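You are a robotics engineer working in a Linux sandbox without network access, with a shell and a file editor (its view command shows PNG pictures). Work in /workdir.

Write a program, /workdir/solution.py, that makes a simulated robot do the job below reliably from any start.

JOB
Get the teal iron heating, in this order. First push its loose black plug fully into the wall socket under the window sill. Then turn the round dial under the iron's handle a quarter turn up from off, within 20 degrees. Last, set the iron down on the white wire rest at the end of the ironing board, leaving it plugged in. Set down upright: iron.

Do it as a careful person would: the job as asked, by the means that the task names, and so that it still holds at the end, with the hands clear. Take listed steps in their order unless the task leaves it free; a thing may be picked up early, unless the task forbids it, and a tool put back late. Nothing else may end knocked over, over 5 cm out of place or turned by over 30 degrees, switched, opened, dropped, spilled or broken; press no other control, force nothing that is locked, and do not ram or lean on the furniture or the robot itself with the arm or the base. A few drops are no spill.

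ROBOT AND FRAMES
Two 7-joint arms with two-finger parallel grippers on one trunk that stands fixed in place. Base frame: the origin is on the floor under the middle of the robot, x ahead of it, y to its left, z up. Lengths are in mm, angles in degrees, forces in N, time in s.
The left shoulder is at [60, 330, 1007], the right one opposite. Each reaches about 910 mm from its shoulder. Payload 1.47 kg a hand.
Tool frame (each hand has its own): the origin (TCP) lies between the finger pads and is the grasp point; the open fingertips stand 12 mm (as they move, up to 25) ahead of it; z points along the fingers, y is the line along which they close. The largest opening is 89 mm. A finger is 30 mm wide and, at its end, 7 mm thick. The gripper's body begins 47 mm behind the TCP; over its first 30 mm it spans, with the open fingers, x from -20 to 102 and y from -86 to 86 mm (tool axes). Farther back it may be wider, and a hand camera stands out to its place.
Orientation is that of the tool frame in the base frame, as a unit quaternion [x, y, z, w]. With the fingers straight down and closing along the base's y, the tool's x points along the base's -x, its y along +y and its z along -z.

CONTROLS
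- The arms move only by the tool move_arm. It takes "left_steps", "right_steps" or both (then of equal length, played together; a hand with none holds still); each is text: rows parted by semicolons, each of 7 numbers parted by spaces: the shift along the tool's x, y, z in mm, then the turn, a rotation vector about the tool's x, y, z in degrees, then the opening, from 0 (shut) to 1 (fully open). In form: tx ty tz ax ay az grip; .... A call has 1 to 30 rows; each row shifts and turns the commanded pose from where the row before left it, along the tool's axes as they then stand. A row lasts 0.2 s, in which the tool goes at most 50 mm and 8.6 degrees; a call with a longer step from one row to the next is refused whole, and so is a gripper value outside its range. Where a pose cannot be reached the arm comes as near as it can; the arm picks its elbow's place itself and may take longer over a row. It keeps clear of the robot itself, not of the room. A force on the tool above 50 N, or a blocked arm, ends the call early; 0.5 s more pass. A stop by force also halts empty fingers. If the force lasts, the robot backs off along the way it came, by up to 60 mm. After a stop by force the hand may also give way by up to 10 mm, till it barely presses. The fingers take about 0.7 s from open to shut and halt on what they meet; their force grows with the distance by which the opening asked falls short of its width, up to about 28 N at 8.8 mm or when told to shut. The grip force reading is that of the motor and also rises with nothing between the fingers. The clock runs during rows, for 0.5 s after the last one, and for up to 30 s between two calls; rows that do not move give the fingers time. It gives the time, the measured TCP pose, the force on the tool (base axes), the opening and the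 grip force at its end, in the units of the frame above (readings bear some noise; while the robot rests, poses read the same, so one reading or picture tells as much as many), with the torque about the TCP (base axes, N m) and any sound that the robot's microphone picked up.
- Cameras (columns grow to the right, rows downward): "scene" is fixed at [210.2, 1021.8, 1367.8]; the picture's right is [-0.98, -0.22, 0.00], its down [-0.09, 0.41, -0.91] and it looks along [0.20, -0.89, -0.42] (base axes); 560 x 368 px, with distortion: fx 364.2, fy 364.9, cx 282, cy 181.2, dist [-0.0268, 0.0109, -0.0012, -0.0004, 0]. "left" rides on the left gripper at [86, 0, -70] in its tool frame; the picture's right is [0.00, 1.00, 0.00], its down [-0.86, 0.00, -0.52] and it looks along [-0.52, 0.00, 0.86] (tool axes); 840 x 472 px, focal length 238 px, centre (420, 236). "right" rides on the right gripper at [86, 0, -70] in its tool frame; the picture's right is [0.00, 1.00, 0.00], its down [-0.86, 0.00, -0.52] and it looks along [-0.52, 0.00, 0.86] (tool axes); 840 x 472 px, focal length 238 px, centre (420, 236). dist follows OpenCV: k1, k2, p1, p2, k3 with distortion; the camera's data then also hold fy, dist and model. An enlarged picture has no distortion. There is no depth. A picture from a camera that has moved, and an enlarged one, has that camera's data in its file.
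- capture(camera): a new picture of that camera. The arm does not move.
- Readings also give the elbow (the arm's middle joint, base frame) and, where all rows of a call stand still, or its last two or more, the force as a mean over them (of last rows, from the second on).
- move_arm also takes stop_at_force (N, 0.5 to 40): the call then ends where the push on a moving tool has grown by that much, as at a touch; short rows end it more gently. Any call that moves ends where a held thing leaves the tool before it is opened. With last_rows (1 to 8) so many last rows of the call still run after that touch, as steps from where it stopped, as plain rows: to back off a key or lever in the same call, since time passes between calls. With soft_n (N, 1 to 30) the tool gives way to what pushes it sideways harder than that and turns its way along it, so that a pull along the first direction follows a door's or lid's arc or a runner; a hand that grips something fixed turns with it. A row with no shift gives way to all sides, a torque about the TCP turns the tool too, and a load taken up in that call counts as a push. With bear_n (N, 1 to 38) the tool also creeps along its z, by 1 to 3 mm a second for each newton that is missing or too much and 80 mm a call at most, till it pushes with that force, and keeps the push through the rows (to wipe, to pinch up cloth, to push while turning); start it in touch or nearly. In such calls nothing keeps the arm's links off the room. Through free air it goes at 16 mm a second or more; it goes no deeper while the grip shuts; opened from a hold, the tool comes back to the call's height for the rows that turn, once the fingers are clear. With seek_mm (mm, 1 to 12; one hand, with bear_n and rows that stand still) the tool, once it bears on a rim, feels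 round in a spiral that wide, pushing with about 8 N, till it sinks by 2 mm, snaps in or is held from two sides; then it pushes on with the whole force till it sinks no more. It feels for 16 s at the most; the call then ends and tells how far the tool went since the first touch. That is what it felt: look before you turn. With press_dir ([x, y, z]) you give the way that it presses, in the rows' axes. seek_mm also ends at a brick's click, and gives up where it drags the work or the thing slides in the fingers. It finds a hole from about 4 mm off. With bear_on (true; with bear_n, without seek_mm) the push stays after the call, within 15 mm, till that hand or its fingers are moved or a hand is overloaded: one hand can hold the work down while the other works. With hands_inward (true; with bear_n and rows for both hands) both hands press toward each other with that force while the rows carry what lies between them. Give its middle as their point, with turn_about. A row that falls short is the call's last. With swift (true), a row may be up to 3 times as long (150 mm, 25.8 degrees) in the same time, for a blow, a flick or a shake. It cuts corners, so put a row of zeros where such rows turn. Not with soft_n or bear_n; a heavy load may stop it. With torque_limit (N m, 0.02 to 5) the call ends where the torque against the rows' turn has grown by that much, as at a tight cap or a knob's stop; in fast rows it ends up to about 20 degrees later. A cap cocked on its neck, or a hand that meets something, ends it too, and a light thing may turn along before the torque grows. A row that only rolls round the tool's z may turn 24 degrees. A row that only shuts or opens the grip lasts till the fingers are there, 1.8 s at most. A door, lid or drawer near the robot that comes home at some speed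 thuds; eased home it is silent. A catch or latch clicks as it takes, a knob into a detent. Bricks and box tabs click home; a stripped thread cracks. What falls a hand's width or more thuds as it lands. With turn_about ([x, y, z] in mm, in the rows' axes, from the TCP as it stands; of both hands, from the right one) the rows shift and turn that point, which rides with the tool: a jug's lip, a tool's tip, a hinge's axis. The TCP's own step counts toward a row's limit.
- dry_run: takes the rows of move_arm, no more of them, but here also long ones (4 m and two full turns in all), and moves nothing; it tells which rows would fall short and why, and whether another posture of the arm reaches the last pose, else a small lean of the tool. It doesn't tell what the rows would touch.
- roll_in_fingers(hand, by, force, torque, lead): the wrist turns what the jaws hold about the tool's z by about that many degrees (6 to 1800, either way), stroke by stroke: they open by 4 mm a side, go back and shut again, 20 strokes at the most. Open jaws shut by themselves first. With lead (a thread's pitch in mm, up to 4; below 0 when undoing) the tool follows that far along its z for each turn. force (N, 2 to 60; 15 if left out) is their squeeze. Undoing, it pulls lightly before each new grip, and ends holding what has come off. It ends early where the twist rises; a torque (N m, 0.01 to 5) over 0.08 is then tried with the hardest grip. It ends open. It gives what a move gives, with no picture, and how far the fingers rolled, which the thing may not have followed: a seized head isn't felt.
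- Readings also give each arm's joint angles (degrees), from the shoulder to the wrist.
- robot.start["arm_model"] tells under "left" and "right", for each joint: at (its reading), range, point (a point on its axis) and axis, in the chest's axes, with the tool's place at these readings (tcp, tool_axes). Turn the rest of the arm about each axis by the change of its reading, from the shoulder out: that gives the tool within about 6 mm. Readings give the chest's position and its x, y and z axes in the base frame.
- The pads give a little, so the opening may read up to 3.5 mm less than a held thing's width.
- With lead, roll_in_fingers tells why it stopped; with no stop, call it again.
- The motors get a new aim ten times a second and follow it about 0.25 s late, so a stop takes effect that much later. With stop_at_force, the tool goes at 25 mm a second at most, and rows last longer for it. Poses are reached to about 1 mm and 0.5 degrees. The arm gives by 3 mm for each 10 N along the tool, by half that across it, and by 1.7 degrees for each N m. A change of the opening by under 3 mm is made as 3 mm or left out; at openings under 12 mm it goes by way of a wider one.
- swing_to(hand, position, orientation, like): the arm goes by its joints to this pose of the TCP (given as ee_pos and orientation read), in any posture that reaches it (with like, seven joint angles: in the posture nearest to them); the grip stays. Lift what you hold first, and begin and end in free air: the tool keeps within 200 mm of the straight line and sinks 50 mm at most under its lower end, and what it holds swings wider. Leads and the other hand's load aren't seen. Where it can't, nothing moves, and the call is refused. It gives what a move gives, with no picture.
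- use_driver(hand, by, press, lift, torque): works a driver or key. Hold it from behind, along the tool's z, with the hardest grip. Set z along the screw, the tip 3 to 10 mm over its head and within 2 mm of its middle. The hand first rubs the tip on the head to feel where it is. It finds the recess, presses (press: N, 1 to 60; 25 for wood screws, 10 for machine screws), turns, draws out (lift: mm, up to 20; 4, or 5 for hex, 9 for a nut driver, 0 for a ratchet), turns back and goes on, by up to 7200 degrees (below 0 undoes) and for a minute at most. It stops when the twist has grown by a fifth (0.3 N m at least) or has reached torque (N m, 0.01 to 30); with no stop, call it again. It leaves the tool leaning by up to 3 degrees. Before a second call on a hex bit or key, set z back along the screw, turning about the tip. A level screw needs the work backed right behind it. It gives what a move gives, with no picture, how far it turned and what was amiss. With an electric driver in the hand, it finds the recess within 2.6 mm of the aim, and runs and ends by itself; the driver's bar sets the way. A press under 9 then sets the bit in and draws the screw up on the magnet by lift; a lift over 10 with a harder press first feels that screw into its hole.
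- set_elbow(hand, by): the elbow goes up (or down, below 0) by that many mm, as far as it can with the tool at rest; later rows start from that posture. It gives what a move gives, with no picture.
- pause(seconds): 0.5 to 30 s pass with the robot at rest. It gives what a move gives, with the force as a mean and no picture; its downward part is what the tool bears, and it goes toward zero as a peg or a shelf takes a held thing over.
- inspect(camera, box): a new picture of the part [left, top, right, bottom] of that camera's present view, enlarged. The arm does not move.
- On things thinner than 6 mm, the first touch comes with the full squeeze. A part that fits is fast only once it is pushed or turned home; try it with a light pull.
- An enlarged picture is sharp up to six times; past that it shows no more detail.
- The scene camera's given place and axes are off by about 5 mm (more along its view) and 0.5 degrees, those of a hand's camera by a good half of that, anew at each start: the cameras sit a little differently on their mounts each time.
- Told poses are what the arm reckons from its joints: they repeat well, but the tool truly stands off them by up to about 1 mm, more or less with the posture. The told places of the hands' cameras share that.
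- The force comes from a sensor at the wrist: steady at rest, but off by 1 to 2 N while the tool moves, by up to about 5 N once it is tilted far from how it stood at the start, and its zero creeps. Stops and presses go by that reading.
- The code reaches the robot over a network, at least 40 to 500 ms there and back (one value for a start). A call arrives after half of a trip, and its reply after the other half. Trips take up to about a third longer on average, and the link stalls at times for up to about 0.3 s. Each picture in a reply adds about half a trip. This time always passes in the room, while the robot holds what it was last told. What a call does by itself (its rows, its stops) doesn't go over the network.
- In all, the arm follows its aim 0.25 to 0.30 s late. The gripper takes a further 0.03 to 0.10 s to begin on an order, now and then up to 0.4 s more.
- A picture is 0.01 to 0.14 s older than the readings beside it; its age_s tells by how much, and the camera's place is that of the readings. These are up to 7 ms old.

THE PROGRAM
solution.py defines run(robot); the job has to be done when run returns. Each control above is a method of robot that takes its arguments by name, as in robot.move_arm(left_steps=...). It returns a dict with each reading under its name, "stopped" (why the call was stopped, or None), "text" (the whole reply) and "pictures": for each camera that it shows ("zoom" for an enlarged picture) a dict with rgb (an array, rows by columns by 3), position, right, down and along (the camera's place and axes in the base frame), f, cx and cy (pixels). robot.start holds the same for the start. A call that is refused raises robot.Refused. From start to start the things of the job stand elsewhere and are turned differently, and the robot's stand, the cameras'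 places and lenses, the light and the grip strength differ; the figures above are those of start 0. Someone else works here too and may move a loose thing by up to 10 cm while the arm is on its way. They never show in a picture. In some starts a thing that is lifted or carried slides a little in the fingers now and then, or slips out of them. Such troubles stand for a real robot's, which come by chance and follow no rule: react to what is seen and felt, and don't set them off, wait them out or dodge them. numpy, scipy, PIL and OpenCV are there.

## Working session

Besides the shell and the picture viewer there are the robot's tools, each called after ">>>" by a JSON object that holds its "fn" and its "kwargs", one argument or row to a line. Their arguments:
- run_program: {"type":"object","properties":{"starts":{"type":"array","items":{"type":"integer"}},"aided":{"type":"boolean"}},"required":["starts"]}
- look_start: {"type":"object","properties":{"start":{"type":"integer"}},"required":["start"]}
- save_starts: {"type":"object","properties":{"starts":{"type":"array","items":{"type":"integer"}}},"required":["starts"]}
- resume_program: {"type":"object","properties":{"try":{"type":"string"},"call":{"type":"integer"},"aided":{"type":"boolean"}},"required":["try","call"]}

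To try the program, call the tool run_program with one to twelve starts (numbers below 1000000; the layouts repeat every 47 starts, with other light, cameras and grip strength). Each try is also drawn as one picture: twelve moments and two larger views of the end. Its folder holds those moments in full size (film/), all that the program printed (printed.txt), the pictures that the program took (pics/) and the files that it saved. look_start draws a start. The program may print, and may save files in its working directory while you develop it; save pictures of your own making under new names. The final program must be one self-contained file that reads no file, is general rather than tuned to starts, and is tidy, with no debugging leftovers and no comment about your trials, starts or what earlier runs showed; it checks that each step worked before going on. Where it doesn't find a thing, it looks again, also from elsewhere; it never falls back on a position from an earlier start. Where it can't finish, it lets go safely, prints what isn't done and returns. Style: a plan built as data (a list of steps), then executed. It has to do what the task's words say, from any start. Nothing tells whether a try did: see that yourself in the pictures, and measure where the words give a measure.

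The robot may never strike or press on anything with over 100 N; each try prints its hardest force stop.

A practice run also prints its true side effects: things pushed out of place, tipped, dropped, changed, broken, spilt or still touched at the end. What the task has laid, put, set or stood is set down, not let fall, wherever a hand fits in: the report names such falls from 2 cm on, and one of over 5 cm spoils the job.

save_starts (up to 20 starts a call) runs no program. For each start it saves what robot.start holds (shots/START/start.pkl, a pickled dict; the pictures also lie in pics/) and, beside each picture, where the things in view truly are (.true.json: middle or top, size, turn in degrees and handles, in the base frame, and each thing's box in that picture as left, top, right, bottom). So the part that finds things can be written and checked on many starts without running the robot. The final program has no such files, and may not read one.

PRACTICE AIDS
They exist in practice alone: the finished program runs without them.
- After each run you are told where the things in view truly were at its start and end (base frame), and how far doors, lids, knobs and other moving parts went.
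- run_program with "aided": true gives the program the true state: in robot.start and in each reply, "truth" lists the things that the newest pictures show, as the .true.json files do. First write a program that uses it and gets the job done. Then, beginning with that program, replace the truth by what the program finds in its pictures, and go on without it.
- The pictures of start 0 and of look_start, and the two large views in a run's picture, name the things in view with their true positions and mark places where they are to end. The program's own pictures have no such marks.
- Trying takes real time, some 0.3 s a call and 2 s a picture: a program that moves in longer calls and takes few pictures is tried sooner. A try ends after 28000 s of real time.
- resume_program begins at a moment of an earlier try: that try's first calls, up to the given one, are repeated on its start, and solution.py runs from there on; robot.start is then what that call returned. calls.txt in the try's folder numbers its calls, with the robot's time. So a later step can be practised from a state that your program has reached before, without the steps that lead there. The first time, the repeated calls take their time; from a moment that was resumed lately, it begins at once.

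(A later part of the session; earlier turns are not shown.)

```bash
cd /workdir; cat dev/src/80_plan.py; cat dev/src/70_job.py
```

```text
# ---------------------------------------------------------------- the plan

Step = namedtuple("Step", "name is_done action tries vital", defaults=[True])

PLAN = [
    Step("find the board, the iron and the socket", Job.knows_room, Job.survey, 4),
    Step("make room before the socket", Job.iron_leaves_room, Job.shift_iron_aside, 3),
    Step("push the plug fully into the socket", Job.plug_is_home, Job.plug_in, 10),
    Step("turn the dial a quarter turn", Job.dial_is_set, Job.turn_dial, 5),
    Step("lift the cord clear of the reel", Job.cord_is_unhooked, Job.unhook_cord, 3, vital=False),
    Step("put the reel back", Job.reel_is_in_place, Job.slide_reel_back, 2, vital=False),
    Step("set the iron on the rest", Job.iron_is_resting, Job.rest_iron, 7),
    Step("leave the reel in its place", Job.reel_is_in_place, Job.slide_reel_back, 2, vital=False),
    Step("leave the iron plugged in", Job.plug_is_home, Job.plug_in, 3),
    Step("take the hands clear", Job.hands_are_clear, Job.park_hands, 2),
]


def attempt(job, name, action):
    """Do something; after a trouble, tell of it and let go."""
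    try:
        return action(job)
    except (Trouble, job.left.robot.Refused) as trouble:
        print(f"{name}: {trouble}")
        job.misses += isinstance(trouble, Unseen)
        if action is not Job.let_go:
            attempt(job, "let go", Job.let_go)
        raise Trouble from trouble


def execute(job, step):
    job.misses = 0
    for tries_left in range(step.tries, -1, -1):
        try:
            if attempt(job, step.name, step.is_done):
                return True
            if tries_left:
                attempt(job, step.name, step.action)
        except Trouble:
            if job.is_stuck():
                break
    return False


def run(robot):
    job, undone = Job(robot), []
    for number, step in enumerate(PLAN):
        if not execute(job, step):
            undone.append(step)
            if step.vital:
                undone += [later for later in PLAN[number + 1:-1] if later.vital]
                execute(job, PLAN[-1])
                break
    if undone:
        print("Not done:", "; ".join(step.name for step in undone))
    else:
        print("Done: the iron is plugged in, turned up a quarter turn and on its rest.")
# ---------------------------------------------------------------- the job

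INSERTION_PITCHES = (22, 16, 28)   # how far the tool leans down from the plug's pins as it plugs in
EITHER_SIDE = (1, -1)              # the plug goes in with its boot down or up
PLUG_GRASP_DEPTH = 20.5            # from the TCP to the plug's middle
PLUG_LYING_TILTS = (28, 70, -40)   # as it rests on its pins and boot; tipped farther; on its pins and free end
END_SLANTS = (45, 32, 15)          # for a plug that lies on its side; the first turns it over best
PLUG_HEIGHTS = (150, 260, 0)       # for a carried plug: where possible, its cord clears the board's edge
LINE_UP = 35.0                     # how far short of home the plug is lined up with the holes
FIRM_PUSH = 44.0                   # N
HANDLE_GRASP = np.array([10.0, 0, 129])
CARRY_HEIGHT = 18.0
HANDING_ON = (-20, -80, -140, 60)  # how far to the robot's left the iron may be set down between the hands
CORD_MARGINS = (110, 55, 0)        # between the reel and the swinging cord, the wider the better
TRAILS = (55, 30, 0)               # how far the carried iron's nose lags behind, the farther the better
IRON_WEIGHT = 12.0                 # N
QUARTER_TURN, STROKE = 90.0, 23.0


def plug_hold(pitch, side):
    """The tool's pose in the plug's frame, with the fingers closing along the row of pins."""
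    axes = turn(-pitch * X) @ axes_along(-Z, side * Y)
    return Pose(0 * X, axes).ahead(-PLUG_GRASP_DEPTH)


def end_holds(slant):
    """Holds that close on the plug's ends, beside the boot, slanting by so much from its side to its back."""
    turns = [turn((180 + side * (90 - slant)) * Y) @ turn(roll * Z) for side in (1, -1) for roll in (0, 180)]
    return [Pose(2 * Z, axes).ahead(-7 - fingertip(PLUG_LENGTH)) for axes in turns]


def rear_hold(hold):
    """The same hold, with the fingertips just behind the plug's middle."""
    return hold.shifted((2.5 - hold.of(fingertip(PLUG_WIDTH) * Z)[2]) * Z)


def camera_side(hold):
    """1 if the plug goes in with its boot down by this hold, -1 if with its boot up."""
    return 1 if hold.axes[1, 0] > 0 else -1


def hold_width(hold):
    return PLUG_WIDTH if abs(hold.axes[0, 1]) > 0.7 else PLUG_LENGTH


def seated_tool(socket, hold):
    """The tool's pose, camera uppermost, once the plug that it holds by `hold` is home."""
    poses = [socket @ SEATED @ Pose(0 * X, turn(roll * Z)) @ hold for roll in (0, 180)]
    return max(poses, key=lambda pose: pose.axes[2, 0])


def pointing_down(pose):
    """This pose, tipped until the fingers point down."""
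    return Pose(pose.place, facing_down(heading(pose.axes[:, 2])))


def is_firm(hold):
    """Whether this hold has enough of the plug's body between the pads, with the fingertips behind its front."""
    tip = hold.of(fingertip(PLUG_WIDTH) * Z)
    return -hold.axes[2, 2] > 0.7 and -9 < tip[2] < 5 and abs(tip[1]) < 15


def cord_under_fingers(cord, pose, opening):
    """How many points of the cord the fingers would press down or trap on their way along the tool to `pose`."""
    x, y, z = pose.local(cord).T
    return np.count_nonzero((abs(x) < 17) & (abs(abs(y) - opening / 2) < 9) & (z < fingertip(opening)))


def drawn_back(grasp, height):
    """The pose from which the tool comes down along its fingers to `grasp`, from about this height."""
    return grasp.ahead(grasp.place[2] - height)


def passes_reel(way, reel, cord_margin):
    """Whether the iron keeps clear of the reel on this way, and so does the cord that stands out from its nose."""
    poses = divided(way, 15, 6)
    cord = np.array([turn(-bend * Z) @ (-reach * X) for reach in (200, 260, 320) for bend in (0, 15, 30, 45)])
    cord_gaps = [norm((pose.of(cord) - reel)[:, :2]).min() for pose in way[:1] + poses]
    return (min(iron_distance(pose, reel + 20 * Z) for pose in poses) > 28
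            and min(cord_gaps) > min(cord_margin, cord_gaps[0] - 10))


def wrist_roll(arm, pose):
    """About how far the wrist stands from the middle of its range, where the camera is away from the shoulder."""
    return abs(wrap(heading(pose.axes[:, 0]) - heading(pose.place - arm.shoulder)))


def parking_place(arm):
    return arm.shoulder * [1, 1.3, 1] + [240, 0, 240]


def is_parked(arm):
    return norm(arm.pose.place - parking_place(arm)) < 20


class Job:
    def __init__(self, robot):
        readings = dict(robot.start)
        self.left, self.right = self.arms = [Arm(robot, side, readings) for side in ("left", "right")]
        self.room = Room()
        self.overviews = [arm.first_view for arm in self.arms]
        self.overviews_taken = 0
        self.looking_arm = None        # the arm that looked last
        self.misses = 0                # how often a thing was not seen in the present step
        self.lying = None              # how the plug lay before it was taken up
        self.cord_loop = None          # where the cord passes round the reel, if it does
        self.reel_place = None         # where the reel stood at first
        self.reel_was_hooked = False
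        self.failed_grasps = []        # the tool's poses at which the plug was to be taken since it was last held
        self.failed_approach = None    # the last way of reaching round the plug, unless it gave a hold
        self.plug_hold = None          # the arm that holds the plug, and its tool's pose in the plug's frame
        self.iron_hold = None          # the same for the iron, and the force on the empty hand
        self.gap = None                # how far the plug stands out of the socket, if it is in it
        self.plug_pressed = False      # whether it has since snapped in, or been pressed on its back
        self.snaps_before = 0
        self.times_relaid = 0
        self.sides = None              # the ways round in which it may go in, once its cord has been seen
        self.side = 1                  # the way round in which it was last put in
        self.dial = None               # its angle, while the iron stands where that was seen
        self.times_shed = 0

    # ---- moving and looking

    def travel(self, arm, goal, heights=TRAVEL_HEIGHTS, **options):
        if self.room.travel(arm, [(goal, [], 0)], heights, **options) is None:
            raise Trouble(f"the {arm.side} hand finds no way")

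    def park(self, arm):
        if not is_parked(arm):
            arm.asked = FULL_OPENING
            choices = [(Pose(parking_place(arm), facing_down(way)), [], 0) for way in range(0, 360, 45)]
            for _ in range(3):
                if self.room.travel(arm, choices) is not None:
                    return
                self.room.draw_up(arm)
            raise Trouble(f"the {arm.side} hand finds no way up")

    def other(self, arm):
        return self.left if arm is self.right else self.right

    def use(self, arm):
        """Make room for this arm."""
        self.park(self.other(arm))

    def by_nearness(self, point):
        return sorted(self.arms, key=lambda arm: norm(point - arm.shoulder))

    def look(self, arm, target, radius, eyes, count, whole=False):
        """Pictures of what lies within `radius` of `target`, from the first `count` of `eyes` within reach.

        After a miss it begins farther down the list. The other hand looks if this one reaches too few of them.
        """
        around = target + np.vstack([circle(share * radius, count=12) for share in (0.15, 0.4, 0.7)])
        for arm in (arm, self.other(arm)):
            self.use(arm)
            self.looking_arm, views = arm, []
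            arm.asked = FULL_OPENING
            for eye in np.roll(eyes, -self.misses, 0):
                shares = [(pose, arm.would_see(pose, around)) for pose in camera_poses(eye, target)]
                choices = [(pose, [], 400 * (1 - share)) for pose, share in shares if share > 0.8]
                if self.room.travel(arm, choices) is not None:
                    views.append(arm.view() if whole else arm.view(target, radius))
                if len(views) == count:
                    return views
        raise Trouble("the hands find too few places to look from")

    def overview(self):
        """Wide pictures of the board from both hands, from other places each time."""
        views, self.overviews = self.overviews, None
        if views is None:
            self.overviews_taken += 1
            ahead, aside, up = ((330, 150, 1280), (420, 220, 1250), (270, 190, 1330))[self.overviews_taken % 3]
            for arm in sorted(self.arms, key=is_parked):
                arm.asked = FULL_OPENING
                side = np.sign(arm.shoulder[1])
                self.travel(arm, Pose(np.array([ahead, side * aside, up]), facing_down(180 + 15 * side)))
            views = [arm.view() for arm in self.arms]
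        return views

    # ---- finding the way about

    def knows_room(self):
        return self.room.socket is not None

    def survey(self):
        room = self.room
        if room.board is None:
            views = self.overview()
            iron = find_iron(views)
            board = iron and find_board(views, iron)
            if board is None:
                raise Unseen("the iron on its board was not seen")
            room.iron, room.board = find_iron(views, board.place[2]) or iron, board
            self.overviews = views
            self.locate_reel()
        for along in (80, 330, -250):
            target = room.board.of([500, along, 20])
            eyes = [room.board.of([130, along + aside, 250]) for aside in (150, -50, 50, -150)]
            views = self.look(self.by_nearness(eyes[0])[0], target, 100, eyes, 2, whole=True)
            for guess in socket_places(views, room.board):
                room.socket = fit_socket([self.looking_arm.view(guess.place, 70)], guess, 8)
                if room.socket:
                    return
        raise Unseen("no socket was seen")

    def iron_leaves_room(self):
        """Whether the iron stands clear of where the wrist and the forearm have to go for the socket."""
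        way = self.way_in(seated_tool(self.room.socket, plug_hold(min(INSERTION_PITCHES) - 2, 1)))
        centres, radii = hand_balls(PLUG_WIDTH)
        gaps = iron_distance(self.room.iron, np.array([pose.of(centres) for pose in way])) - radii
        return gaps.min() > 3 and any(self.insertion_holds(arm) for arm in self.arms)

    def shift_iron_aside(self):
        self.locate_iron()
        board, lifted = self.room.board, levelled(self.room.iron).shifted(CARRY_HEIGHT * Z)
        ways = [([lifted, lifted.shifted(board.axes @ [-0.3 * board.local(lifted.place)[0], -100, 0])], 0)]
        if not any(self.carry_iron(arm, ways) for arm in (self.right, self.left)):
            raise Trouble("the iron is out of reach")

    # ---- the plug

    def plug_is_home(self):
        socket, self.gap = self.room.socket, None
        eyes = [socket.of([aside, 170, out]) for out, aside in ((210, -130), (230, 10), (260, -200), (300, -60))]
        views = self.look(self.plugging_arm(), socket.place, 60, eyes, 2)
        if socket_is_taken(views, socket):
            found = plug_gap(views, socket)
        else:
            socket = fit_socket(views, socket, 5)
            found = socket and (socket, None)
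        if found is None:
            raise Unseen("the socket does not show clearly")
        self.room.socket, self.gap = found
        return self.gap is not None and self.gap < (2.2 if self.plug_pressed else 0.3)

    def plug_in(self):
        """Get the plug home from wherever it is. One that stays partly out when pressed is drawn, to be turned over."""
        if self.gap is not None:
            return self.draw_plug() if self.plug_pressed else self.press_plug()
        plug, cord = self.locate_plug()
        self.sides = self.sides or ((-1,) if doubles_back(cord, plug) else EITHER_SIDE)
        arm = self.plugging_arm()
        if not self.pick_plug(arm, plug, cord, self.insertion_holds(arm)):
            crowded = iron_distance(self.room.iron, plug.place) < 70 and plug.place[1] > self.room.iron.place[1]
            return self.shift_iron_aside() if crowded else self.relay_plug(plug, cord)
        for _ in range(5):
            if not self.can_insert(*self.plug_hold):
                self.regrasp_plug()
            elif self.insert_plug():
                return
        raise Trouble("the plug keeps shifting in the fingers")

    def can_push_to(self, arm, pose, bend=LEAST_BEND - 2):
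        """Whether the arm reaches out to `pose` with its elbow bent, on top and clear of things."""
        angles, miss, joints = arm.linkage.reaching_out(pose)
        return miss < 1 and angles[3] > bend and self.room.forearm_clearance([joints])[0] > 0

    def pushing_room(self, arm, pose):
< truncated lines 316-664 >
...   self.see_held_plug()
        self.lay_plug()

    # ---- the cord and the reel

    def locate_reel(self):
        """Find the reel anew. The pictures are kept for whatever is looked for next."""
        self.overviews = self.overview()
        reel = find_reel(self.overviews, self.room.board)
        if reel is not None:
            self.room.reel, self.reel_place = reel, reel if self.reel_place is None else self.reel_place

    def cord_round_reel(self, views, offset=(70, -35, 0)):
        """The pose of the cord where it comes round the reel, by default on the wall's side; None if it does not."""
        board, reel = self.room.board, self.room.reel
        cord = None if reel is None else cord_behind(views, board, reel + board.axes @ offset)
        self.reel_was_hooked |= cord is not None
        return cord

    def cord_is_unhooked(self):
        self.locate_reel()
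        self.cord_loop = self.cord_round_reel(self.overviews)
        return self.cord_loop is None

    def way_over_reel(self, cord):
        """Poses that take this bit of the cord over the reel and as far towards the wall as its length allows."""
        room, nose = self.room, self.room.iron.of(NOSE)
        length = norm(room.reel - nose) + norm(cord.place - room.reel)
        spots = [room.reel + room.board.axes @ [out, -30, 25] for out in (320, 270, 220, 170, 120)]
        spot = next((spot for spot in spots if norm(spot - nose) < 0.85 * length and room.loose_distance(spot) > 90),
                    spots[-1])
        slack = unit(nose - cord.place)
        places = cord.place + 45 * slack + 90 * Z, cord.place + 110 * slack + 135 * Z, spot + 85 * Z, spot
        return [Pose(place, cord.axes) for place in places]

    def unhook_cord(self):
        """Pinch the cord where it runs round the reel, and lift it over the reel."""
        arm, cord, self.overviews = self.left, self.cord_loop, None
        self.use(arm)
        arm.asked, way = 45, self.way_over_reel(cord)
        holds = [Pose(fingertip(0) * Z, facing_down(camera)) for camera in (0, 180)]
        chosen = self.room.travel(arm, [((cord @ hold).shifted(80 * Z), [pose @ hold for pose in [cord, *way]], 0)
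                                        for hold in holds])
        cord = None if chosen is None else self.cord_round_reel([arm.view()])
        if cord is None:
            raise Trouble("the hand did not get over the cord")
        grasp = cord @ holds[chosen]
        arm.move([grasp.shifted(45 * Z), grasp.shifted(-10 * Z)], stop_at_force=3)
        arm.go([arm.aim.shifted(1.5 * Z)])
        arm.grip(0)
        if not 2 < arm.opening < 12:
            raise Trouble("the fingers did not close on the cord")
        arm.go([pose @ holds[chosen] for pose in way], stop_at_force=6)
        arm.grip(30)
        arm.go([arm.aim.shifted(80 * Z)], stride=25)

    def reel_is_in_place(self):
        """Whether the reel stands where it first stood, if the cord may have dragged it."""
        if self.reel_was_hooked:
            self.locate_reel()
        return not self.reel_was_hooked or norm(self.room.reel - self.reel_place) < 25

    def slide_reel_back(self):
        """Take the reel by its sides and slide it over the board to where it first stood."""
        room, arm, views = self.room, self.left, self.overview()
        self.use(arm)
        arm.asked = REEL_WIDTH + 30
        holds = [Pose(25 * Z, facing_down(camera) @ turn(tilt * Y)).ahead(-12)
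                 for camera in range(0, 360, 90) for tilt in (0, 25, -25)]
        grasps = [[hold.shifted(room.reel), hold.shifted(self.reel_place)] for hold in holds]
        chosen = room.travel(arm, [(way[0].shifted(70 * Z), way, 180 - tilt_of(way[0])) for way in grasps])
        reel = None if chosen is None else find_reel([*views, arm.view()], room.board)
        if reel is None or norm(reel - room.reel) > 10:
            raise Trouble("the hand did not get over the reel")
        arm.go(grasps[chosen][:1], stop_at_force=4)
        arm.grip(REEL_WIDTH - 8)
        if arm.opening < REEL_WIDTH - 6:
            raise Trouble("the fingers did not close on the reel")
        arm.go(grasps[chosen][1:], stop_at_force=6)
        arm.grip(REEL_WIDTH + 25)
        room.reel = self.reel_place
        arm.go([arm.aim.shifted(80 * Z)], stride=20)

    # ---- the iron

    def locate_iron(self):
        """Find the iron anew. Gives the pictures of it, which also show its dial."""
        room = self.room
        for _ in range(3):
            middle = room.iron.of([5, 0, 75])
            bearings = heading(room.iron.axes[:, 0]) + np.array([90, -90, 60, -60, 120, -120])
            views = self.look(self.by_nearness(middle)[0], middle, 170, ring(middle, bearings, 215, 190), 2)
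            iron = find_iron(views)
            if iron is not None and max(iron.gap(room.iron)) < 25:
                room.iron = iron
                return views
            room.iron = iron or find_iron(self.overview()) or room.iron
        raise Unseen("the iron was not seen standing on its sole")

    def reach_over_iron(self, arm, choices):
        """Bring the open fingers over the handle by the easiest of `choices`, each (grasp, poses to follow, cost).

        Gives that choice's number and the iron as it stands there, or None if none is within reach.
        """
        room = self.room
        self.use(arm)
        height = room.iron.place[2] + 172 + fingertip(arm.asked)
        chosen = room.travel(arm, [(drawn_back(grasp, height), [grasp, *then], cost) for grasp, then, cost in choices])
        if chosen is None:
            return None
        seen = fit_iron_from_above(arm.view(), room.iron)
        if seen is None:
            raise Trouble("the iron has moved")
        return chosen, seen

    def dial_is_set(self):
        views = self.locate_iron()
        self.dial = dial_angle(views, self.room.iron)
        if self.dial is None:
            raise Unseen("the dial's pointer was not seen")
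        return abs(self.dial - QUARTER_TURN) < 10

    def turn_dial(self):
        """Straddle the handle, pinch the dial's rim and turn it in strokes that stay clear of the handle."""
        room, width = self.room, 2 * DIAL_RADIUS
        holds = [Pose(DIAL + (fingertip(width) + 2) * Z, facing_down(way)) for way in (0, 180)]
        choices = [(room.iron @ hold, [room.iron @ hold @ Pose(0 * X, turn(roll * Z)) for roll in (-15, 15)], cost)
                   for hold, cost in zip(holds, (0, 60))]
        for arm in self.by_nearness(room.iron.place):
            arm.asked = width + 11
            reached = self.reach_over_iron(arm, choices)
            if reached:
                break
        else:
            raise Trouble("the dial is out of reach")
        grasp = reached[1] @ holds[reached[0]]
        above = drawn_back(grasp, arm.pose.place[2])
        arm.move([above, grasp.shifted(-9 * Z)], stop_at_force=4)
        touch = arm.pose.place[2] - grasp.place[2]
        if touch > 4:
            raise Trouble("the fingers met something above the dial")
        grasp = grasp.shifted((max(touch, -7) + 3) * Z)
        remaining = QUARTER_TURN - self.dial
        strokes = int(np.ceil(abs(remaining) / STROKE - 0.1))
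        before, after = (grasp @ Pose(0 * X, turn(way * remaining / strokes / 2 * Z)) for way in (-1, 1))
        for _ in range(strokes):
            arm.go([before], swing=6)
            arm.grip(width - 3.5)
            if arm.opening < width - 3:
                raise Trouble("the fingers missed the dial")
            arm.go([after], swing=4)
            arm.grip(width + 9)
        arm.go([grasp, above], stride=30)

    def iron_is_on_rest(self):
        iron = self.room.board.inverse() @ self.room.iron
        return (abs(iron.place - REST) < [30, 16, 8]).all() and abs(iron.axes[1, 0]) < 0.2 and tilt_of(iron) < 4

    def iron_is_resting(self):
        if self.dial is None or self.iron_is_on_rest():
            self.locate_iron()
        if self.iron_is_on_rest() and tilt_of(self.room.iron) > LEAST_LEAN:
            print("The iron leans a little on its rest; its cord may lie under it.")
            return self.times_shed >= 2
        return self.iron_is_on_rest()

    def carry_ways(self, goal, cord_margin, turned=1.0, trail=0):
        """Ways for the iron to `goal` (in the board's frame) that pass the reel, each with its cost.

        The nose is first swung towards the wall, by way of the side on which the cord runs to the socket.
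        Until the last stretch it lags by `trail` more, so that the cord follows behind the iron.
        """
        room = self.room
        start = levelled(room.board.inverse() @ room.iron)
        swing = -turned * ((heading(-start.axes[:, 0]) + 110) % 360 - 110) - trail
        ways = []
        for back, lane, lift in itertools.product((0, 70, 140), (60, 95, 0, -60, -95), (CARRY_HEIGHT, 50)):
            lifted = Pose(np.r_[start.place[:2], lift], start.axes)
            way = [lifted] + [Pose(lifted.place - back * Y, turn(share * swing * Z) @ start.axes)
                              for share in np.linspace(0, 1, int(abs(swing) / 25) + 2)]
            (_, begin, _), axes = way[-1]
            way += [Pose(np.r_[lane, y, lift], axes) for y in (begin + 150, goal[1] - 130) if begin < y < goal[1] - 100]
            way = [room.board @ pose for pose in way + [Pose(np.r_[goal[:2], lift], turn(trail * Z) @ axes)]]
            if room.reel is None or passes_reel(way, room.reel, cord_margin):
                cost = 5 * (lift - CARRY_HEIGHT) + abs(lane - 60) / 10 + back / 5 + 200 * (1 - turned) - 3 * trail
                ways.append((way, cost))
        return sorted(ways, key=lambda entry: entry[1])[:2]

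    def locate_rest(self):
        """Find the rest and the reel anew."""
        room = self.room
        rest = room.board.of(REST)
        eyes = ring(rest, heading(-room.board.axes[:, 1]) + np.array([0, -40, 40]), 130, 280)
        board = fit_rest(self.look(self.left, rest, 160, eyes, 1, whole=True), room.board)
        if board is None:
            raise Unseen("the rest was not seen")
        room.board = board
        self.locate_reel()

    def rest_iron(self):
        """Carry the iron to the rest or, where the left hand cannot do that in one go, part of the way."""
        room = self.room
        if self.iron_is_on_rest():
            return self.shed_cord()
        if room.board.local(room.iron.place)[1] < BOARD_END - 120:
            self.locate_rest()
        stops = [y for y in HANDING_ON if y > room.iron.place[1] + 30] + [room.iron.place[1]]
        for cord_margin in CORD_MARGINS:
            ways = [way for trail in TRAILS for way in self.carry_ways(REST, cord_margin, trail=trail)]
            if self.carry_iron(self.left, ways):
                return
            for arm, y in itertools.product((self.right, self.left), stops):
                goal = room.board.local([room.board.place[0] + 40, y, room.level])
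                ways = [way for turned in (1, 0.7, 0.4) for way in self.carry_ways(goal, cord_margin, turned)]
                if self.carry_iron(arm, ways):
                    return
        raise Trouble("the iron is out of reach")

    def shed_cord(self):
        """Take the iron's nose out past the rest's side, so that a loop of cord under it drops off, and back low."""
        self.times_shed += 1
        stages = (0, 37), (115, 37), (115, 14), (0, 14)
        way = [self.room.board @ Pose(REST + [out, 0, up], turn(180 * Z)) for out, up in stages]
        if not self.carry_iron(self.left, [(way, 0)]):
            raise Trouble("the iron is out of reach")

    def carry_iron(self, arm, ways):
        """Carry the iron along the easiest of `ways` and set it down. False if the arm can manage none."""
        room = self.room
        choices = [(Pose(HANDLE_GRASP, facing_down(camera)), way, cost) for camera in (0, 180) for way, cost in ways]
        arm.asked = 2 * HANDLE_RADIUS + 36
        reached = self.reach_over_iron(arm, [(room.iron @ hold, [pose @ hold for pose in way], cost)
                                             for hold, way, cost in choices])
        if reached is None:
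            return False
        hold, way, _ = choices[reached[0]]
        grasp = reached[1] @ hold
        arm.go([drawn_back(grasp, arm.pose.place[2]), grasp], stop_at_force=6)
        unloaded = arm.force
        arm.grip(0)
        if abs(arm.opening - 2 * HANDLE_RADIUS) > 4:
            raise Trouble("the fingers did not close on the handle")
        self.iron_hold, self.dial, self.overviews = (arm, hold, unloaded), None, None
        arm.go([grasp.shifted((way[0].place[2] - room.iron.place[2]) * Z)], stride=8)
        for pose in way[1:]:
            self.carry_on(pose)
        self.set_iron_down()
        return True

    def carry_on(self, pose):
        """Take the held iron to `pose`. After a jolt it goes on only if the iron still hangs freely."""
        arm, hold, unloaded = self.iron_hold
        for _ in range(5):
            if norm(arm.force - unloaded + IRON_WEIGHT * Z) > IRON_WEIGHT / 2:
                break
            if not arm.move([pose @ hold], stride=20, swing=5, stop_at_force=IRON_WEIGHT / 2):
                return
        raise Trouble("the iron does not hang freely in the fingers")

    def set_iron_down(self):
        """Lower the held iron until it bears no more on the fingers, and let it go."""
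        arm, hold, unloaded = self.iron_hold
        arm.move([arm.aim.shifted(-75 * Z)], stop_at_force=7)
        arm.stay(10, bear_n=float(np.clip(unloaded[2] - arm.force[2] + 3, 3, 20)))
        self.room.iron = arm.pose @ hold.inverse()
        arm.grip(2 * HANDLE_RADIUS + 30)
        self.iron_hold = None
        arm.go([arm.aim.shifted(90 * Z)], stride=25)

    # ---- ending

    def is_stuck(self):
        return sum(arm.times_blocked for arm in self.arms) > 2

    def hands_are_clear(self):
        return all(is_parked(arm) for arm in self.arms)

    def park_hands(self):
        for arm in self.arms:
            self.park(arm)

    def let_go(self):
        """Put down what is held and take the hands away from the things."""
        if self.iron_hold and self.iron_hold[0].opening > HANDLE_RADIUS:
            self.set_iron_down()
        for as_before in (True, False):
            if self.plug_hold and self.plug_hold[0].opening > PLUG_WIDTH - 10:
                with suppress(Trouble):
                    self.lay_plug(as_before)
        if self.iron_hold:
            self.room.iron = self.iron_hold[0].pose @ self.iron_hold[1].inverse()
        self.iron_hold = self.plug_hold = self.dial = self.overviews = None
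        for arm in self.arms:
            arm.tethered = False
            if self.room.clearance([arm.pose], arm.opening)[0] < 30:
                arm.grip(min(max(arm.opening + 10, 50), FULL_OPENING))
                retreats = ([arm.aim.ahead(-back)] for back in (100, 70, 45, 20))
                arm.move(next(filter(arm.reaches, retreats), []), stride=20)
```

```bash
cd /workdir; sed -n 255,620p dev/src/70_job.py
```

```text
        angles, miss, joints = arm.linkage.reaching_out(pose)
        return miss < 1 and angles[3] > bend and self.room.forearm_clearance([joints])[0] > 0

    def pushing_room(self, arm, pose):
        """How far past `pose` the arm can push towards the wall."""
        depths = np.arange(21, -13, -1.5)
        return next((depth for depth in depths if self.can_push_to(arm, self.off_wall(pose, -depth))), -np.inf)

    def can_insert(self, arm, hold):
        """Whether the arm gets the pins well into the socket by this hold, under the sill and over the board."""
        seated = seated_tool(self.room.socket, hold)
        return (is_firm(hold) and seated.axes[2, 2] < -0.17 and self.pushing_room(arm, seated) > -9
                and self.room.clearance(self.way_in(seated), PLUG_WIDTH + 16).min() > -8)

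    def way_in(self, seated):
        return divided([self.before_socket(seated), self.off_wall(seated, LINE_UP), seated], 20, 10)

    def insertion_holds(self, arm):
        """The holds by which this arm can insert the plug, each with its cost."""
        holds = []
        for pitch in INSERTION_PITCHES:
            if self.can_insert(arm, plug_hold(pitch, 1)):
                room = self.pushing_room(arm, seated_tool(self.room.socket, plug_hold(pitch, 1)))
                cost = 3 * abs(pitch - INSERTION_PITCHES[0]) + 5 * max(14 - room, 0)
                holds += [(plug_hold(side * pitch, side), cost) for side in self.sides or EITHER_SIDE]
        return holds

    def plugging_arm(self):
        for arm in self.arms:
            if self.insertion_holds(arm):
                return arm
        raise Trouble("the socket is out of reach")

    def off_wall(self, pose, by):
        return pose.shifted(by * self.room.socket.axes[:, 2])

    def before_socket(self, pose):
        return self.off_wall(pose, 90).shifted(130 * Z)

    def tipping_pose(self, arm, pose):
        """Where the hand, turned as at `pose`, tips up and down: over the board, and well inside its shoulder."""
        place = self.room.board.of([90, self.room.board.local(pose.place)[1], 250])
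        inward = -np.sign(arm.shoulder[1]) * Y
        return Pose(place + max(200 - (place - arm.shoulder) @ inward, 0) * inward, pose.axes)

    def face_socket(self, arm, pose):
        """Bring the hand before the socket, turned as at `pose`."""
        tipped = self.tipping_pose(arm, pose)
        self.travel(arm, pointing_down(tipped), PLUG_HEIGHTS, stride=35)
        arm.swing_out(tipped)
        arm.go([self.before_socket(pose)], stride=30)

    def leave_socket(self, arm):
        clear, tipped = self.off_wall(arm.aim, LINE_UP), self.tipping_pose(arm, arm.aim)
        if arm.angles[3] < LEAST_BEND - 6:
            arm.swing_out(clear)
        arm.go([clear, self.before_socket(arm.aim), tipped], stride=25)
        arm.swing_out(pointing_down(tipped))

    def locate_plug(self):
        """The plug's pose, and points of the cord next to it."""
        room, overviews = self.room, self.overview()
        self.cord_loop = self.cord_round_reel(overviews, offset=(0, 0, 0))
        for near in plug_places(overviews, room.board, room.loose_distance):
            arm = self.left if norm((near - self.left.shoulder)[:2]) < 690 else self.right
            bearings = heading(arm.shoulder - near) + np.array([70, 0, -70, 35, -35, 110, -110])
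            views = self.look(arm, near, 55, ring(near, bearings, 190, 235), 3)
            plug, merit = fit_plug(views, near, room.level)
            if merit > 0.45:
                return plug, cord_by_plug(views, plug)
        raise Unseen("the plug was not seen")

    def usable_holds(self, plug, holds):
        """Those of `holds` that leave the hand clear of things and above the plug, the easiest first."""
        usable = []
        for hold, cost in holds:
            grasp = plug @ hold
            tilt = 180 - tilt_of(grasp)
            if tilt < 65 and self.room.clearance([grasp, grasp.ahead(-55)], hold_width(hold) + 12).min() > 0:
                usable.append((hold, cost + 2 * tilt))
        return sorted(usable, key=lambda entry: entry[1])

    def pick_plug(self, arm, plug, cord, holds):
        """Take up the plug by the easiest of `holds` that has not failed twice. False if the arm can manage none."""
        holds = [(hold, cost) for hold, cost in self.usable_holds(plug, holds)
                 if sum(max(grasp.gap(plug @ hold)) < 20 for grasp in self.failed_grasps) < 2]
        if not holds:
            return False
        self.use(arm)
        arm.asked = hold_width(holds[0][0]) + 12
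        chosen = self.room.travel(arm, [((plug @ hold).ahead(-55), [plug @ hold, (plug @ hold).shifted(80 * Z)], cost)
                                        for hold, cost in holds])
        if chosen is None:
            return False
        hold = holds[chosen][0]
        self.failed_grasps.append(plug @ hold)
        seen = fit_outline([arm.view(plug.place, 45)], trace_plug, plug, (4, 3, 2, 1.5, 1.2), (3, 3, 3, 3, 3, 3))
        if seen.marks.mean() < 0.35 or max(seen.pose.gap(plug)) > 7:
            raise Trouble("the plug has moved")
        self.lying = seen.pose
        self.reach_round_plug(arm, cord, hold)
        if hold_width(hold) == PLUG_WIDTH:
            self.follow_plug(arm, hold, [(hold, 0)])
        self.lift_plug(arm, hold)
        if self.cord_loop is not None:
            self.lift_cord_over_reel(arm)
        return True

    def reach_round_plug(self, arm, cord, hold):
        """Bring the fingers round the plug from above or, where the cord is in the way, from its free end."""
        grasp, sideways = self.lying @ hold, unit(np.cross(Z, self.lying.axes[:, 0]))
        beyond = grasp.shifted(np.copysign(50, sideways @ self.lying.axes[:, 1]) * sideways)
        from_above = cord_under_fingers(cord, grasp, arm.asked) + 100 * (self.failed_approach == "from above")
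        from_end = cord_under_fingers(cord, beyond, 0) + 100 * (self.failed_approach == "from its end") + 5
        if (from_end < from_above and hold_width(hold) == PLUG_WIDTH
                and self.room.clearance([beyond], arm.asked)[0] > 0 and arm.reaches([beyond.ahead(-40), beyond])):
            self.failed_approach, arm.asked = "from its end", 0
            arm.go([beyond.ahead(-40)], stride=12)
            arm.go([beyond], stop_at_force=8)
            arm.grip(PLUG_WIDTH + 10)
            arm.go([grasp], stop_at_force=8)
        else:
            self.failed_approach = "from above"
            arm.go([grasp.ahead(-35), grasp], stop_at_force=8)

    def follow_plug(self, arm, hold, holds):
        """With the open fingers round the plug as by `hold`, go to the best of `holds`, and after the plug if it tips.

        Gives the hold that they have come to.
        """
        for _ in range(4):
            expected = arm.pose @ hold.inverse()
            view = arm.view(expected.of([0, -4, 0]), 48)
            self.lying = fit_held_plug(view, expected, (arm.opening - PLUG_WIDTH) / 2 - 1) or expected
            near = [other for other, _ in self.usable_holds(self.lying, holds) if other.gap(hold)[1] < 60]
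            hold = next((other for other in near if arm.reaches([self.lying @ other])), hold)
            off = arm.pose.inverse() @ self.lying @ hold
            if not near or (abs(off.place) < [8, 8, 5]).all() and abs(turn_vector(off.axes)[1]) < 7:
                break
            arm.go([self.lying @ hold], swing=5, stop_at_force=8)
        return hold

    def grip_plug(self, arm, hold):
        arm.grip(0)
        if abs(arm.opening - hold_width(hold)) > 2.5:
            raise Trouble("the fingers did not close on the plug")
        self.plug_hold, arm.tethered = (arm, hold), True
        self.failed_grasps, self.failed_approach = [], None

    def release_plug(self, play):
        """Open the fingers to `play` more than the plug's width."""
        arm, hold = self.plug_hold
        arm.grip(hold_width(hold) + play)
        self.plug_hold, arm.tethered = None, False

    def lift_plug(self, arm, hold):
        """Take the plug up, and away from the board's edge if it lies there. Held by its ends, it is kept low."""
        self.grip_plug(arm, hold)
        place = self.room.board.local(self.lying.place)
        inward = -np.copysign(np.clip(60 - board_margin(place), 0, 60), place[0]) * self.room.board.axes[:, 0]
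        if hold_width(hold) == PLUG_WIDTH:
            arm.go([arm.aim.shifted(38 * Z), arm.aim.shifted(80 * Z + inward)], stride=25)
            self.see_held_plug()
        else:
            arm.go([arm.aim.shifted(15 * Z), arm.aim.shifted(35 * Z + inward)], stride=15)

    def lift_cord_over_reel(self, arm):
        """Peel the cord off the board where it runs round the reel, and bring it down on the iron's side."""
        room = self.room
        for foot in (self.cord_loop.place, room.reel - 200 * room.board.axes[:, 1]):
            choices = [(Pose(np.r_[foot[:2], room.level + height], facing_down(heading(arm.aim.axes[:, 0]) + roll)),
                        [], 2 * (420 - height)) for height in (420, 360) for roll in (0, -45, 45)]
            room.travel(arm, choices, heights=[0], stride=25)

    def see_held_plug(self, radius=48, beside=None):
        """Measure how the plug sits in the fingers. Gives the picture, which also shows `beside`."""
        arm, hold = self.plug_hold
        if arm.opening < PLUG_WIDTH - 10:
            raise Trouble("the plug slipped out")
        expected = arm.pose @ hold.inverse()
        middle = expected.of([0, -4, 0])
        view = arm.view(middle if beside is None else (2 * middle + beside) / 3, radius)
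        plug = fit_held_plug(view, expected, max(arm.opening - PLUG_WIDTH - 0.7, 0))
        if plug is None:
            raise Trouble("the plug does not show clearly in the fingers")
        self.plug_hold = arm, plug.inverse() @ arm.pose
        hide_plug(view, plug)
        return view

    def lying_poses(self, as_before):
        """Groups of poses in which to lay the plug, each with the holds by which it is to be taken next.

        First as it lay before, then pins down on free spots near by, and last on its side, to be turned over anew.
        """
        room, to_insert = self.room, self.insertion_holds(self.plugging_arm())
        if as_before and board_margin(room.board.local(self.lying.place)) > 25:
            yield [self.lying], to_insert
        spots = board_spots(room.board, 30, 80, 20)
        spots = spots[room.loose_distance(spots) > 90]
        spots = sorted(spots, key=lambda spot: norm(spot - self.lying.place))[4 * max(self.times_relaid - 1, 0):]
        rests = [(turn(tilt * X), to_insert) for tilt in PLUG_LYING_TILTS]
        rests += [(turn(roll * Y), [(hold, 0) for hold in end_holds(END_SLANTS[0])]) for roll in (90, -90)]
        for (axes, next_holds), spot in itertools.product(rests, spots[:28:9]):
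            poses = [Pose(spot, turn(yaw * Z) @ axes) for yaw in range(0, 360, 20)]
            yield [pose.shifted((room.level - plug_bottom(pose)) * Z) for pose in poses], next_holds

    def lower_plug(self, as_before=True):
        """Bring the held plug down on the board so that it can be taken up to be plugged in.

        It is turned as little as possible from how it lay before, since its cord would twist it back.
        """
        room, (arm, hold), plugging_arm = self.room, self.plug_hold, self.plugging_arm()
        if room.socket.local(arm.pose.place)[2] < 170:
            self.leave_socket(arm)
        for poses, next_holds in self.lying_poses(as_before):
            choices = []
            for laid in filter(lambda laid: self.usable_holds(laid, [(hold, 0)]), poses):
                costs = [cost + more for next_hold, more in self.usable_holds(laid, next_holds)[:1]
                         for cost, _ in room.ways(plugging_arm, (laid @ next_hold).ahead(-55), [laid @ next_hold])]
                if costs:
                    tool, twist = laid @ hold, laid.gap(self.lying)[1]
                    choices.append((tool.shifted(35 * Z), [tool, tool.ahead(-50)], min(costs) + 3 * twist))
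            if room.travel(arm, choices, PLUG_HEIGHTS if as_before else TRAVEL_HEIGHTS, stride=30) is not None:
                break
        else:
            below = (arm.aim @ hold.inverse()).place * [1, 1, 0] + (room.level + 30) * Z
            if board_margin(room.board.local(below)) < 0 or room.loose_distance(below) < 50:
                raise Trouble("no place to lay the plug")
        arm.stay(2)
        arm.move([arm.aim.shifted((room.level - plug_bottom(arm.aim @ hold.inverse()) - 4) * Z)], stop_at_force=6)

    def lay_plug(self, as_before=True):
        arm = self.plug_hold[0]
        self.lower_plug(as_before)
        self.release_plug(12)
        arm.go([arm.aim.ahead(-50)], stride=20)

    def relay_plug(self, plug, cord):
        """Take up a plug that lies awkwardly in any way, and lay it better; if again, elsewhere and for either hold."""
        self.times_relaid += 1
        if self.times_relaid % 2 == 0:
            self.sides = EITHER_SIDE
        across = [plug_hold(pitch, side) for side in (1, -1) for pitch in range(-135, 136, 15)]
        kinds = [end_holds(-END_SLANTS[0])] if tilt_of(plug) > 135 else [across, *map(end_holds, END_SLANTS)]
        for holds, arm in itertools.product(kinds, self.arms):
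            if self.pick_plug(arm, plug, cord, [(hold, wrist_roll(arm, plug @ hold)) for hold in holds]):
                return self.lay_plug(as_before=False)
        raise Trouble("the plug lies out of reach")

    def regrasp_plug(self):
        """Set the plug down, loosen the fingers round it and take it anew, as it is to be plugged in."""
        arm, hold = self.plug_hold
        self.lower_plug()
        self.release_plug(8)
        self.lift_plug(arm, self.follow_plug(arm, hold, self.insertion_holds(arm)))

    def insert_plug(self):
        """Push the held plug in and let go of it. False if it has shifted in the fingers."""
        arm, hold = self.plug_hold
        self.side = camera_side(hold)
        self.face_socket(arm, seated_tool(self.room.socket, hold))
        for higher in (0, 4, -4, 0):
            seated = self.line_up_plug(arm)
            if seated is None:
                self.leave_socket(arm)
                return False
            unloaded, self.snaps_before, self.plug_pressed = arm.force, arm.snaps_heard, False
            if self.start_pins(arm, seated.shifted(higher * Z)):
                if self.pushing_room(arm, seated) < 8:
                    self.grip_farther_back(arm)
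                self.push_home(arm, unloaded)
                self.release_plug(16)
                self.leave_socket(arm)
                return True
        self.sides = (-self.side,)
        raise Trouble("the pins did not find the holes")

    def line_up_plug(self, arm):
        """Bring the held plug before the holes by sight. Gives the tool's pose with the plug home, or None."""
        room = self.room
        seated = seated_tool(room.socket, self.plug_hold[1])
        for _ in range(4):
            arm.go([self.off_wall(seated, LINE_UP)], stride=25)
            view = self.see_held_plug(65, room.socket.place)
            room.socket = fit_socket([view], room.socket, 1.5) or room.socket
            if not self.can_insert(*self.plug_hold):
                return None
            aimed, seated = seated, seated_tool(room.socket, self.plug_hold[1])
            if max(aimed.gap(seated)) < 1.2:
                break
        return seated

    def start_pins(self, arm, seated):
        """Feel the pins into the holes, as far as they go easily. False if they stay outside."""
        out = self.room.socket.axes[:, 2]
        arm.go([self.off_wall(seated, PIN_LENGTH + 5)], stride=10)
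        arm.move([self.off_wall(seated, 9)], stop_at_force=6)
        if (arm.pose.place - seated.place) @ out > PIN_LENGTH - 6:
            arm.stay(3, bear_n=12, seek_mm=6, press_dir=(-out @ arm.pose.axes).tolist())
        depth = (arm.pose.place - seated.place) @ out
        if 4 < depth < PIN_LENGTH - 6:
            arm.move([self.off_wall(arm.aim, 3 - depth)], stop_at_force=16)
        return depth < PIN_LENGTH - 6

    def grip_farther_back(self, arm):
        """While the socket holds the plug, take it by its rear, so that the arm has more reach to push with."""
        hold = rear_hold(self.plug_hold[1])
        back = hold.place[2] - self.plug_hold[1].place[2]
        arm.lean(arm.pose)
        self.release_plug(8)
        arm.go([self.off_wall(arm.aim, back)])
        self.grip_plug(arm, hold)

    def push_home(self, arm, unloaded):
        """Push the plug on until it snaps in, easing the hand sideways so that the push stays straight."""
        out = self.room.socket.axes[:, 2]
        for _ in range(18):
            force = arm.force - unloaded
            push = force @ out
            goal = arm.aimed.shifted(0.2 * (force - push * out) - np.clip(0.2 * (FIRM_PUSH + 3 - push), 0, 2) * out)
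            if (arm.snaps_heard > self.snaps_before or push > FIRM_PUSH
                    or not self.can_push_to(arm, goal, LEAST_BEND - 7) or arm.lean(goal)):
                break
        self.plug_pressed |= arm.snaps_heard > self.snaps_before
        arm.lean(arm.pose)

    def reach_to_plug(self, hold, opening):
        """Bring the hand to `hold` on the plug in the socket, or to a touch. Gives the arm and its idle force."""
        arm, goal = self.plugging_arm(), self.off_wall(seated_tool(self.room.socket, hold), self.gap)
        self.use(arm)
        arm.asked = opening
        self.face_socket(arm, goal)
        arm.go([self.off_wall(goal, 20)], stride=25)
        unloaded = arm.force
        arm.move([goal], stop_at_force=8)
        return arm, unloaded

    def press_plug(self):
        """Push on the middle of the back of a plug that is partly in, with the upper edges of both fingertips."""
        axes = plug_hold(INSERTION_PITCHES[1], 1).axes
        arm, unloaded = self.reach_to_plug(Pose(PLUG_FRONT * Z - axes @ [14, 0, fingertip(12)], axes), 12)
        self.snaps_before, self.plug_pressed = arm.snaps_heard, True
        self.push_home(arm, unloaded)
        self.leave_socket(arm)

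    def draw_plug(self):
        """Pull the plug out and lay it down, to be put in the other way round, in which its cord hangs differently."""
        hold = plug_hold(self.side * INSERTION_PITCHES[0], self.side)
        arm, _ = self.reach_to_plug(hold, PLUG_WIDTH + 12)
        self.grip_plug(arm, hold)
        self.sides = (-self.side,)
        arm.go([self.off_wall(arm.aim, LINE_UP)], stop_at_force=35)
        self.see_held_plug()
        self.lay_plug()

    # ---- the cord and the reel

    def locate_reel(self):
        """Find the reel anew. The pictures are kept for whatever is looked for next."""
        self.overviews = self.overview()
        reel = find_reel(self.overviews, self.room.board)
        if reel is not None:
            self.room.reel, self.reel_place = reel, reel if self.reel_place is None else self.reel_place

    def cord_round_reel(self, views, offset=(70, -35, 0)):
        """The pose of the cord where it comes round the reel, by default on the wall's side; None if it does not."""
```

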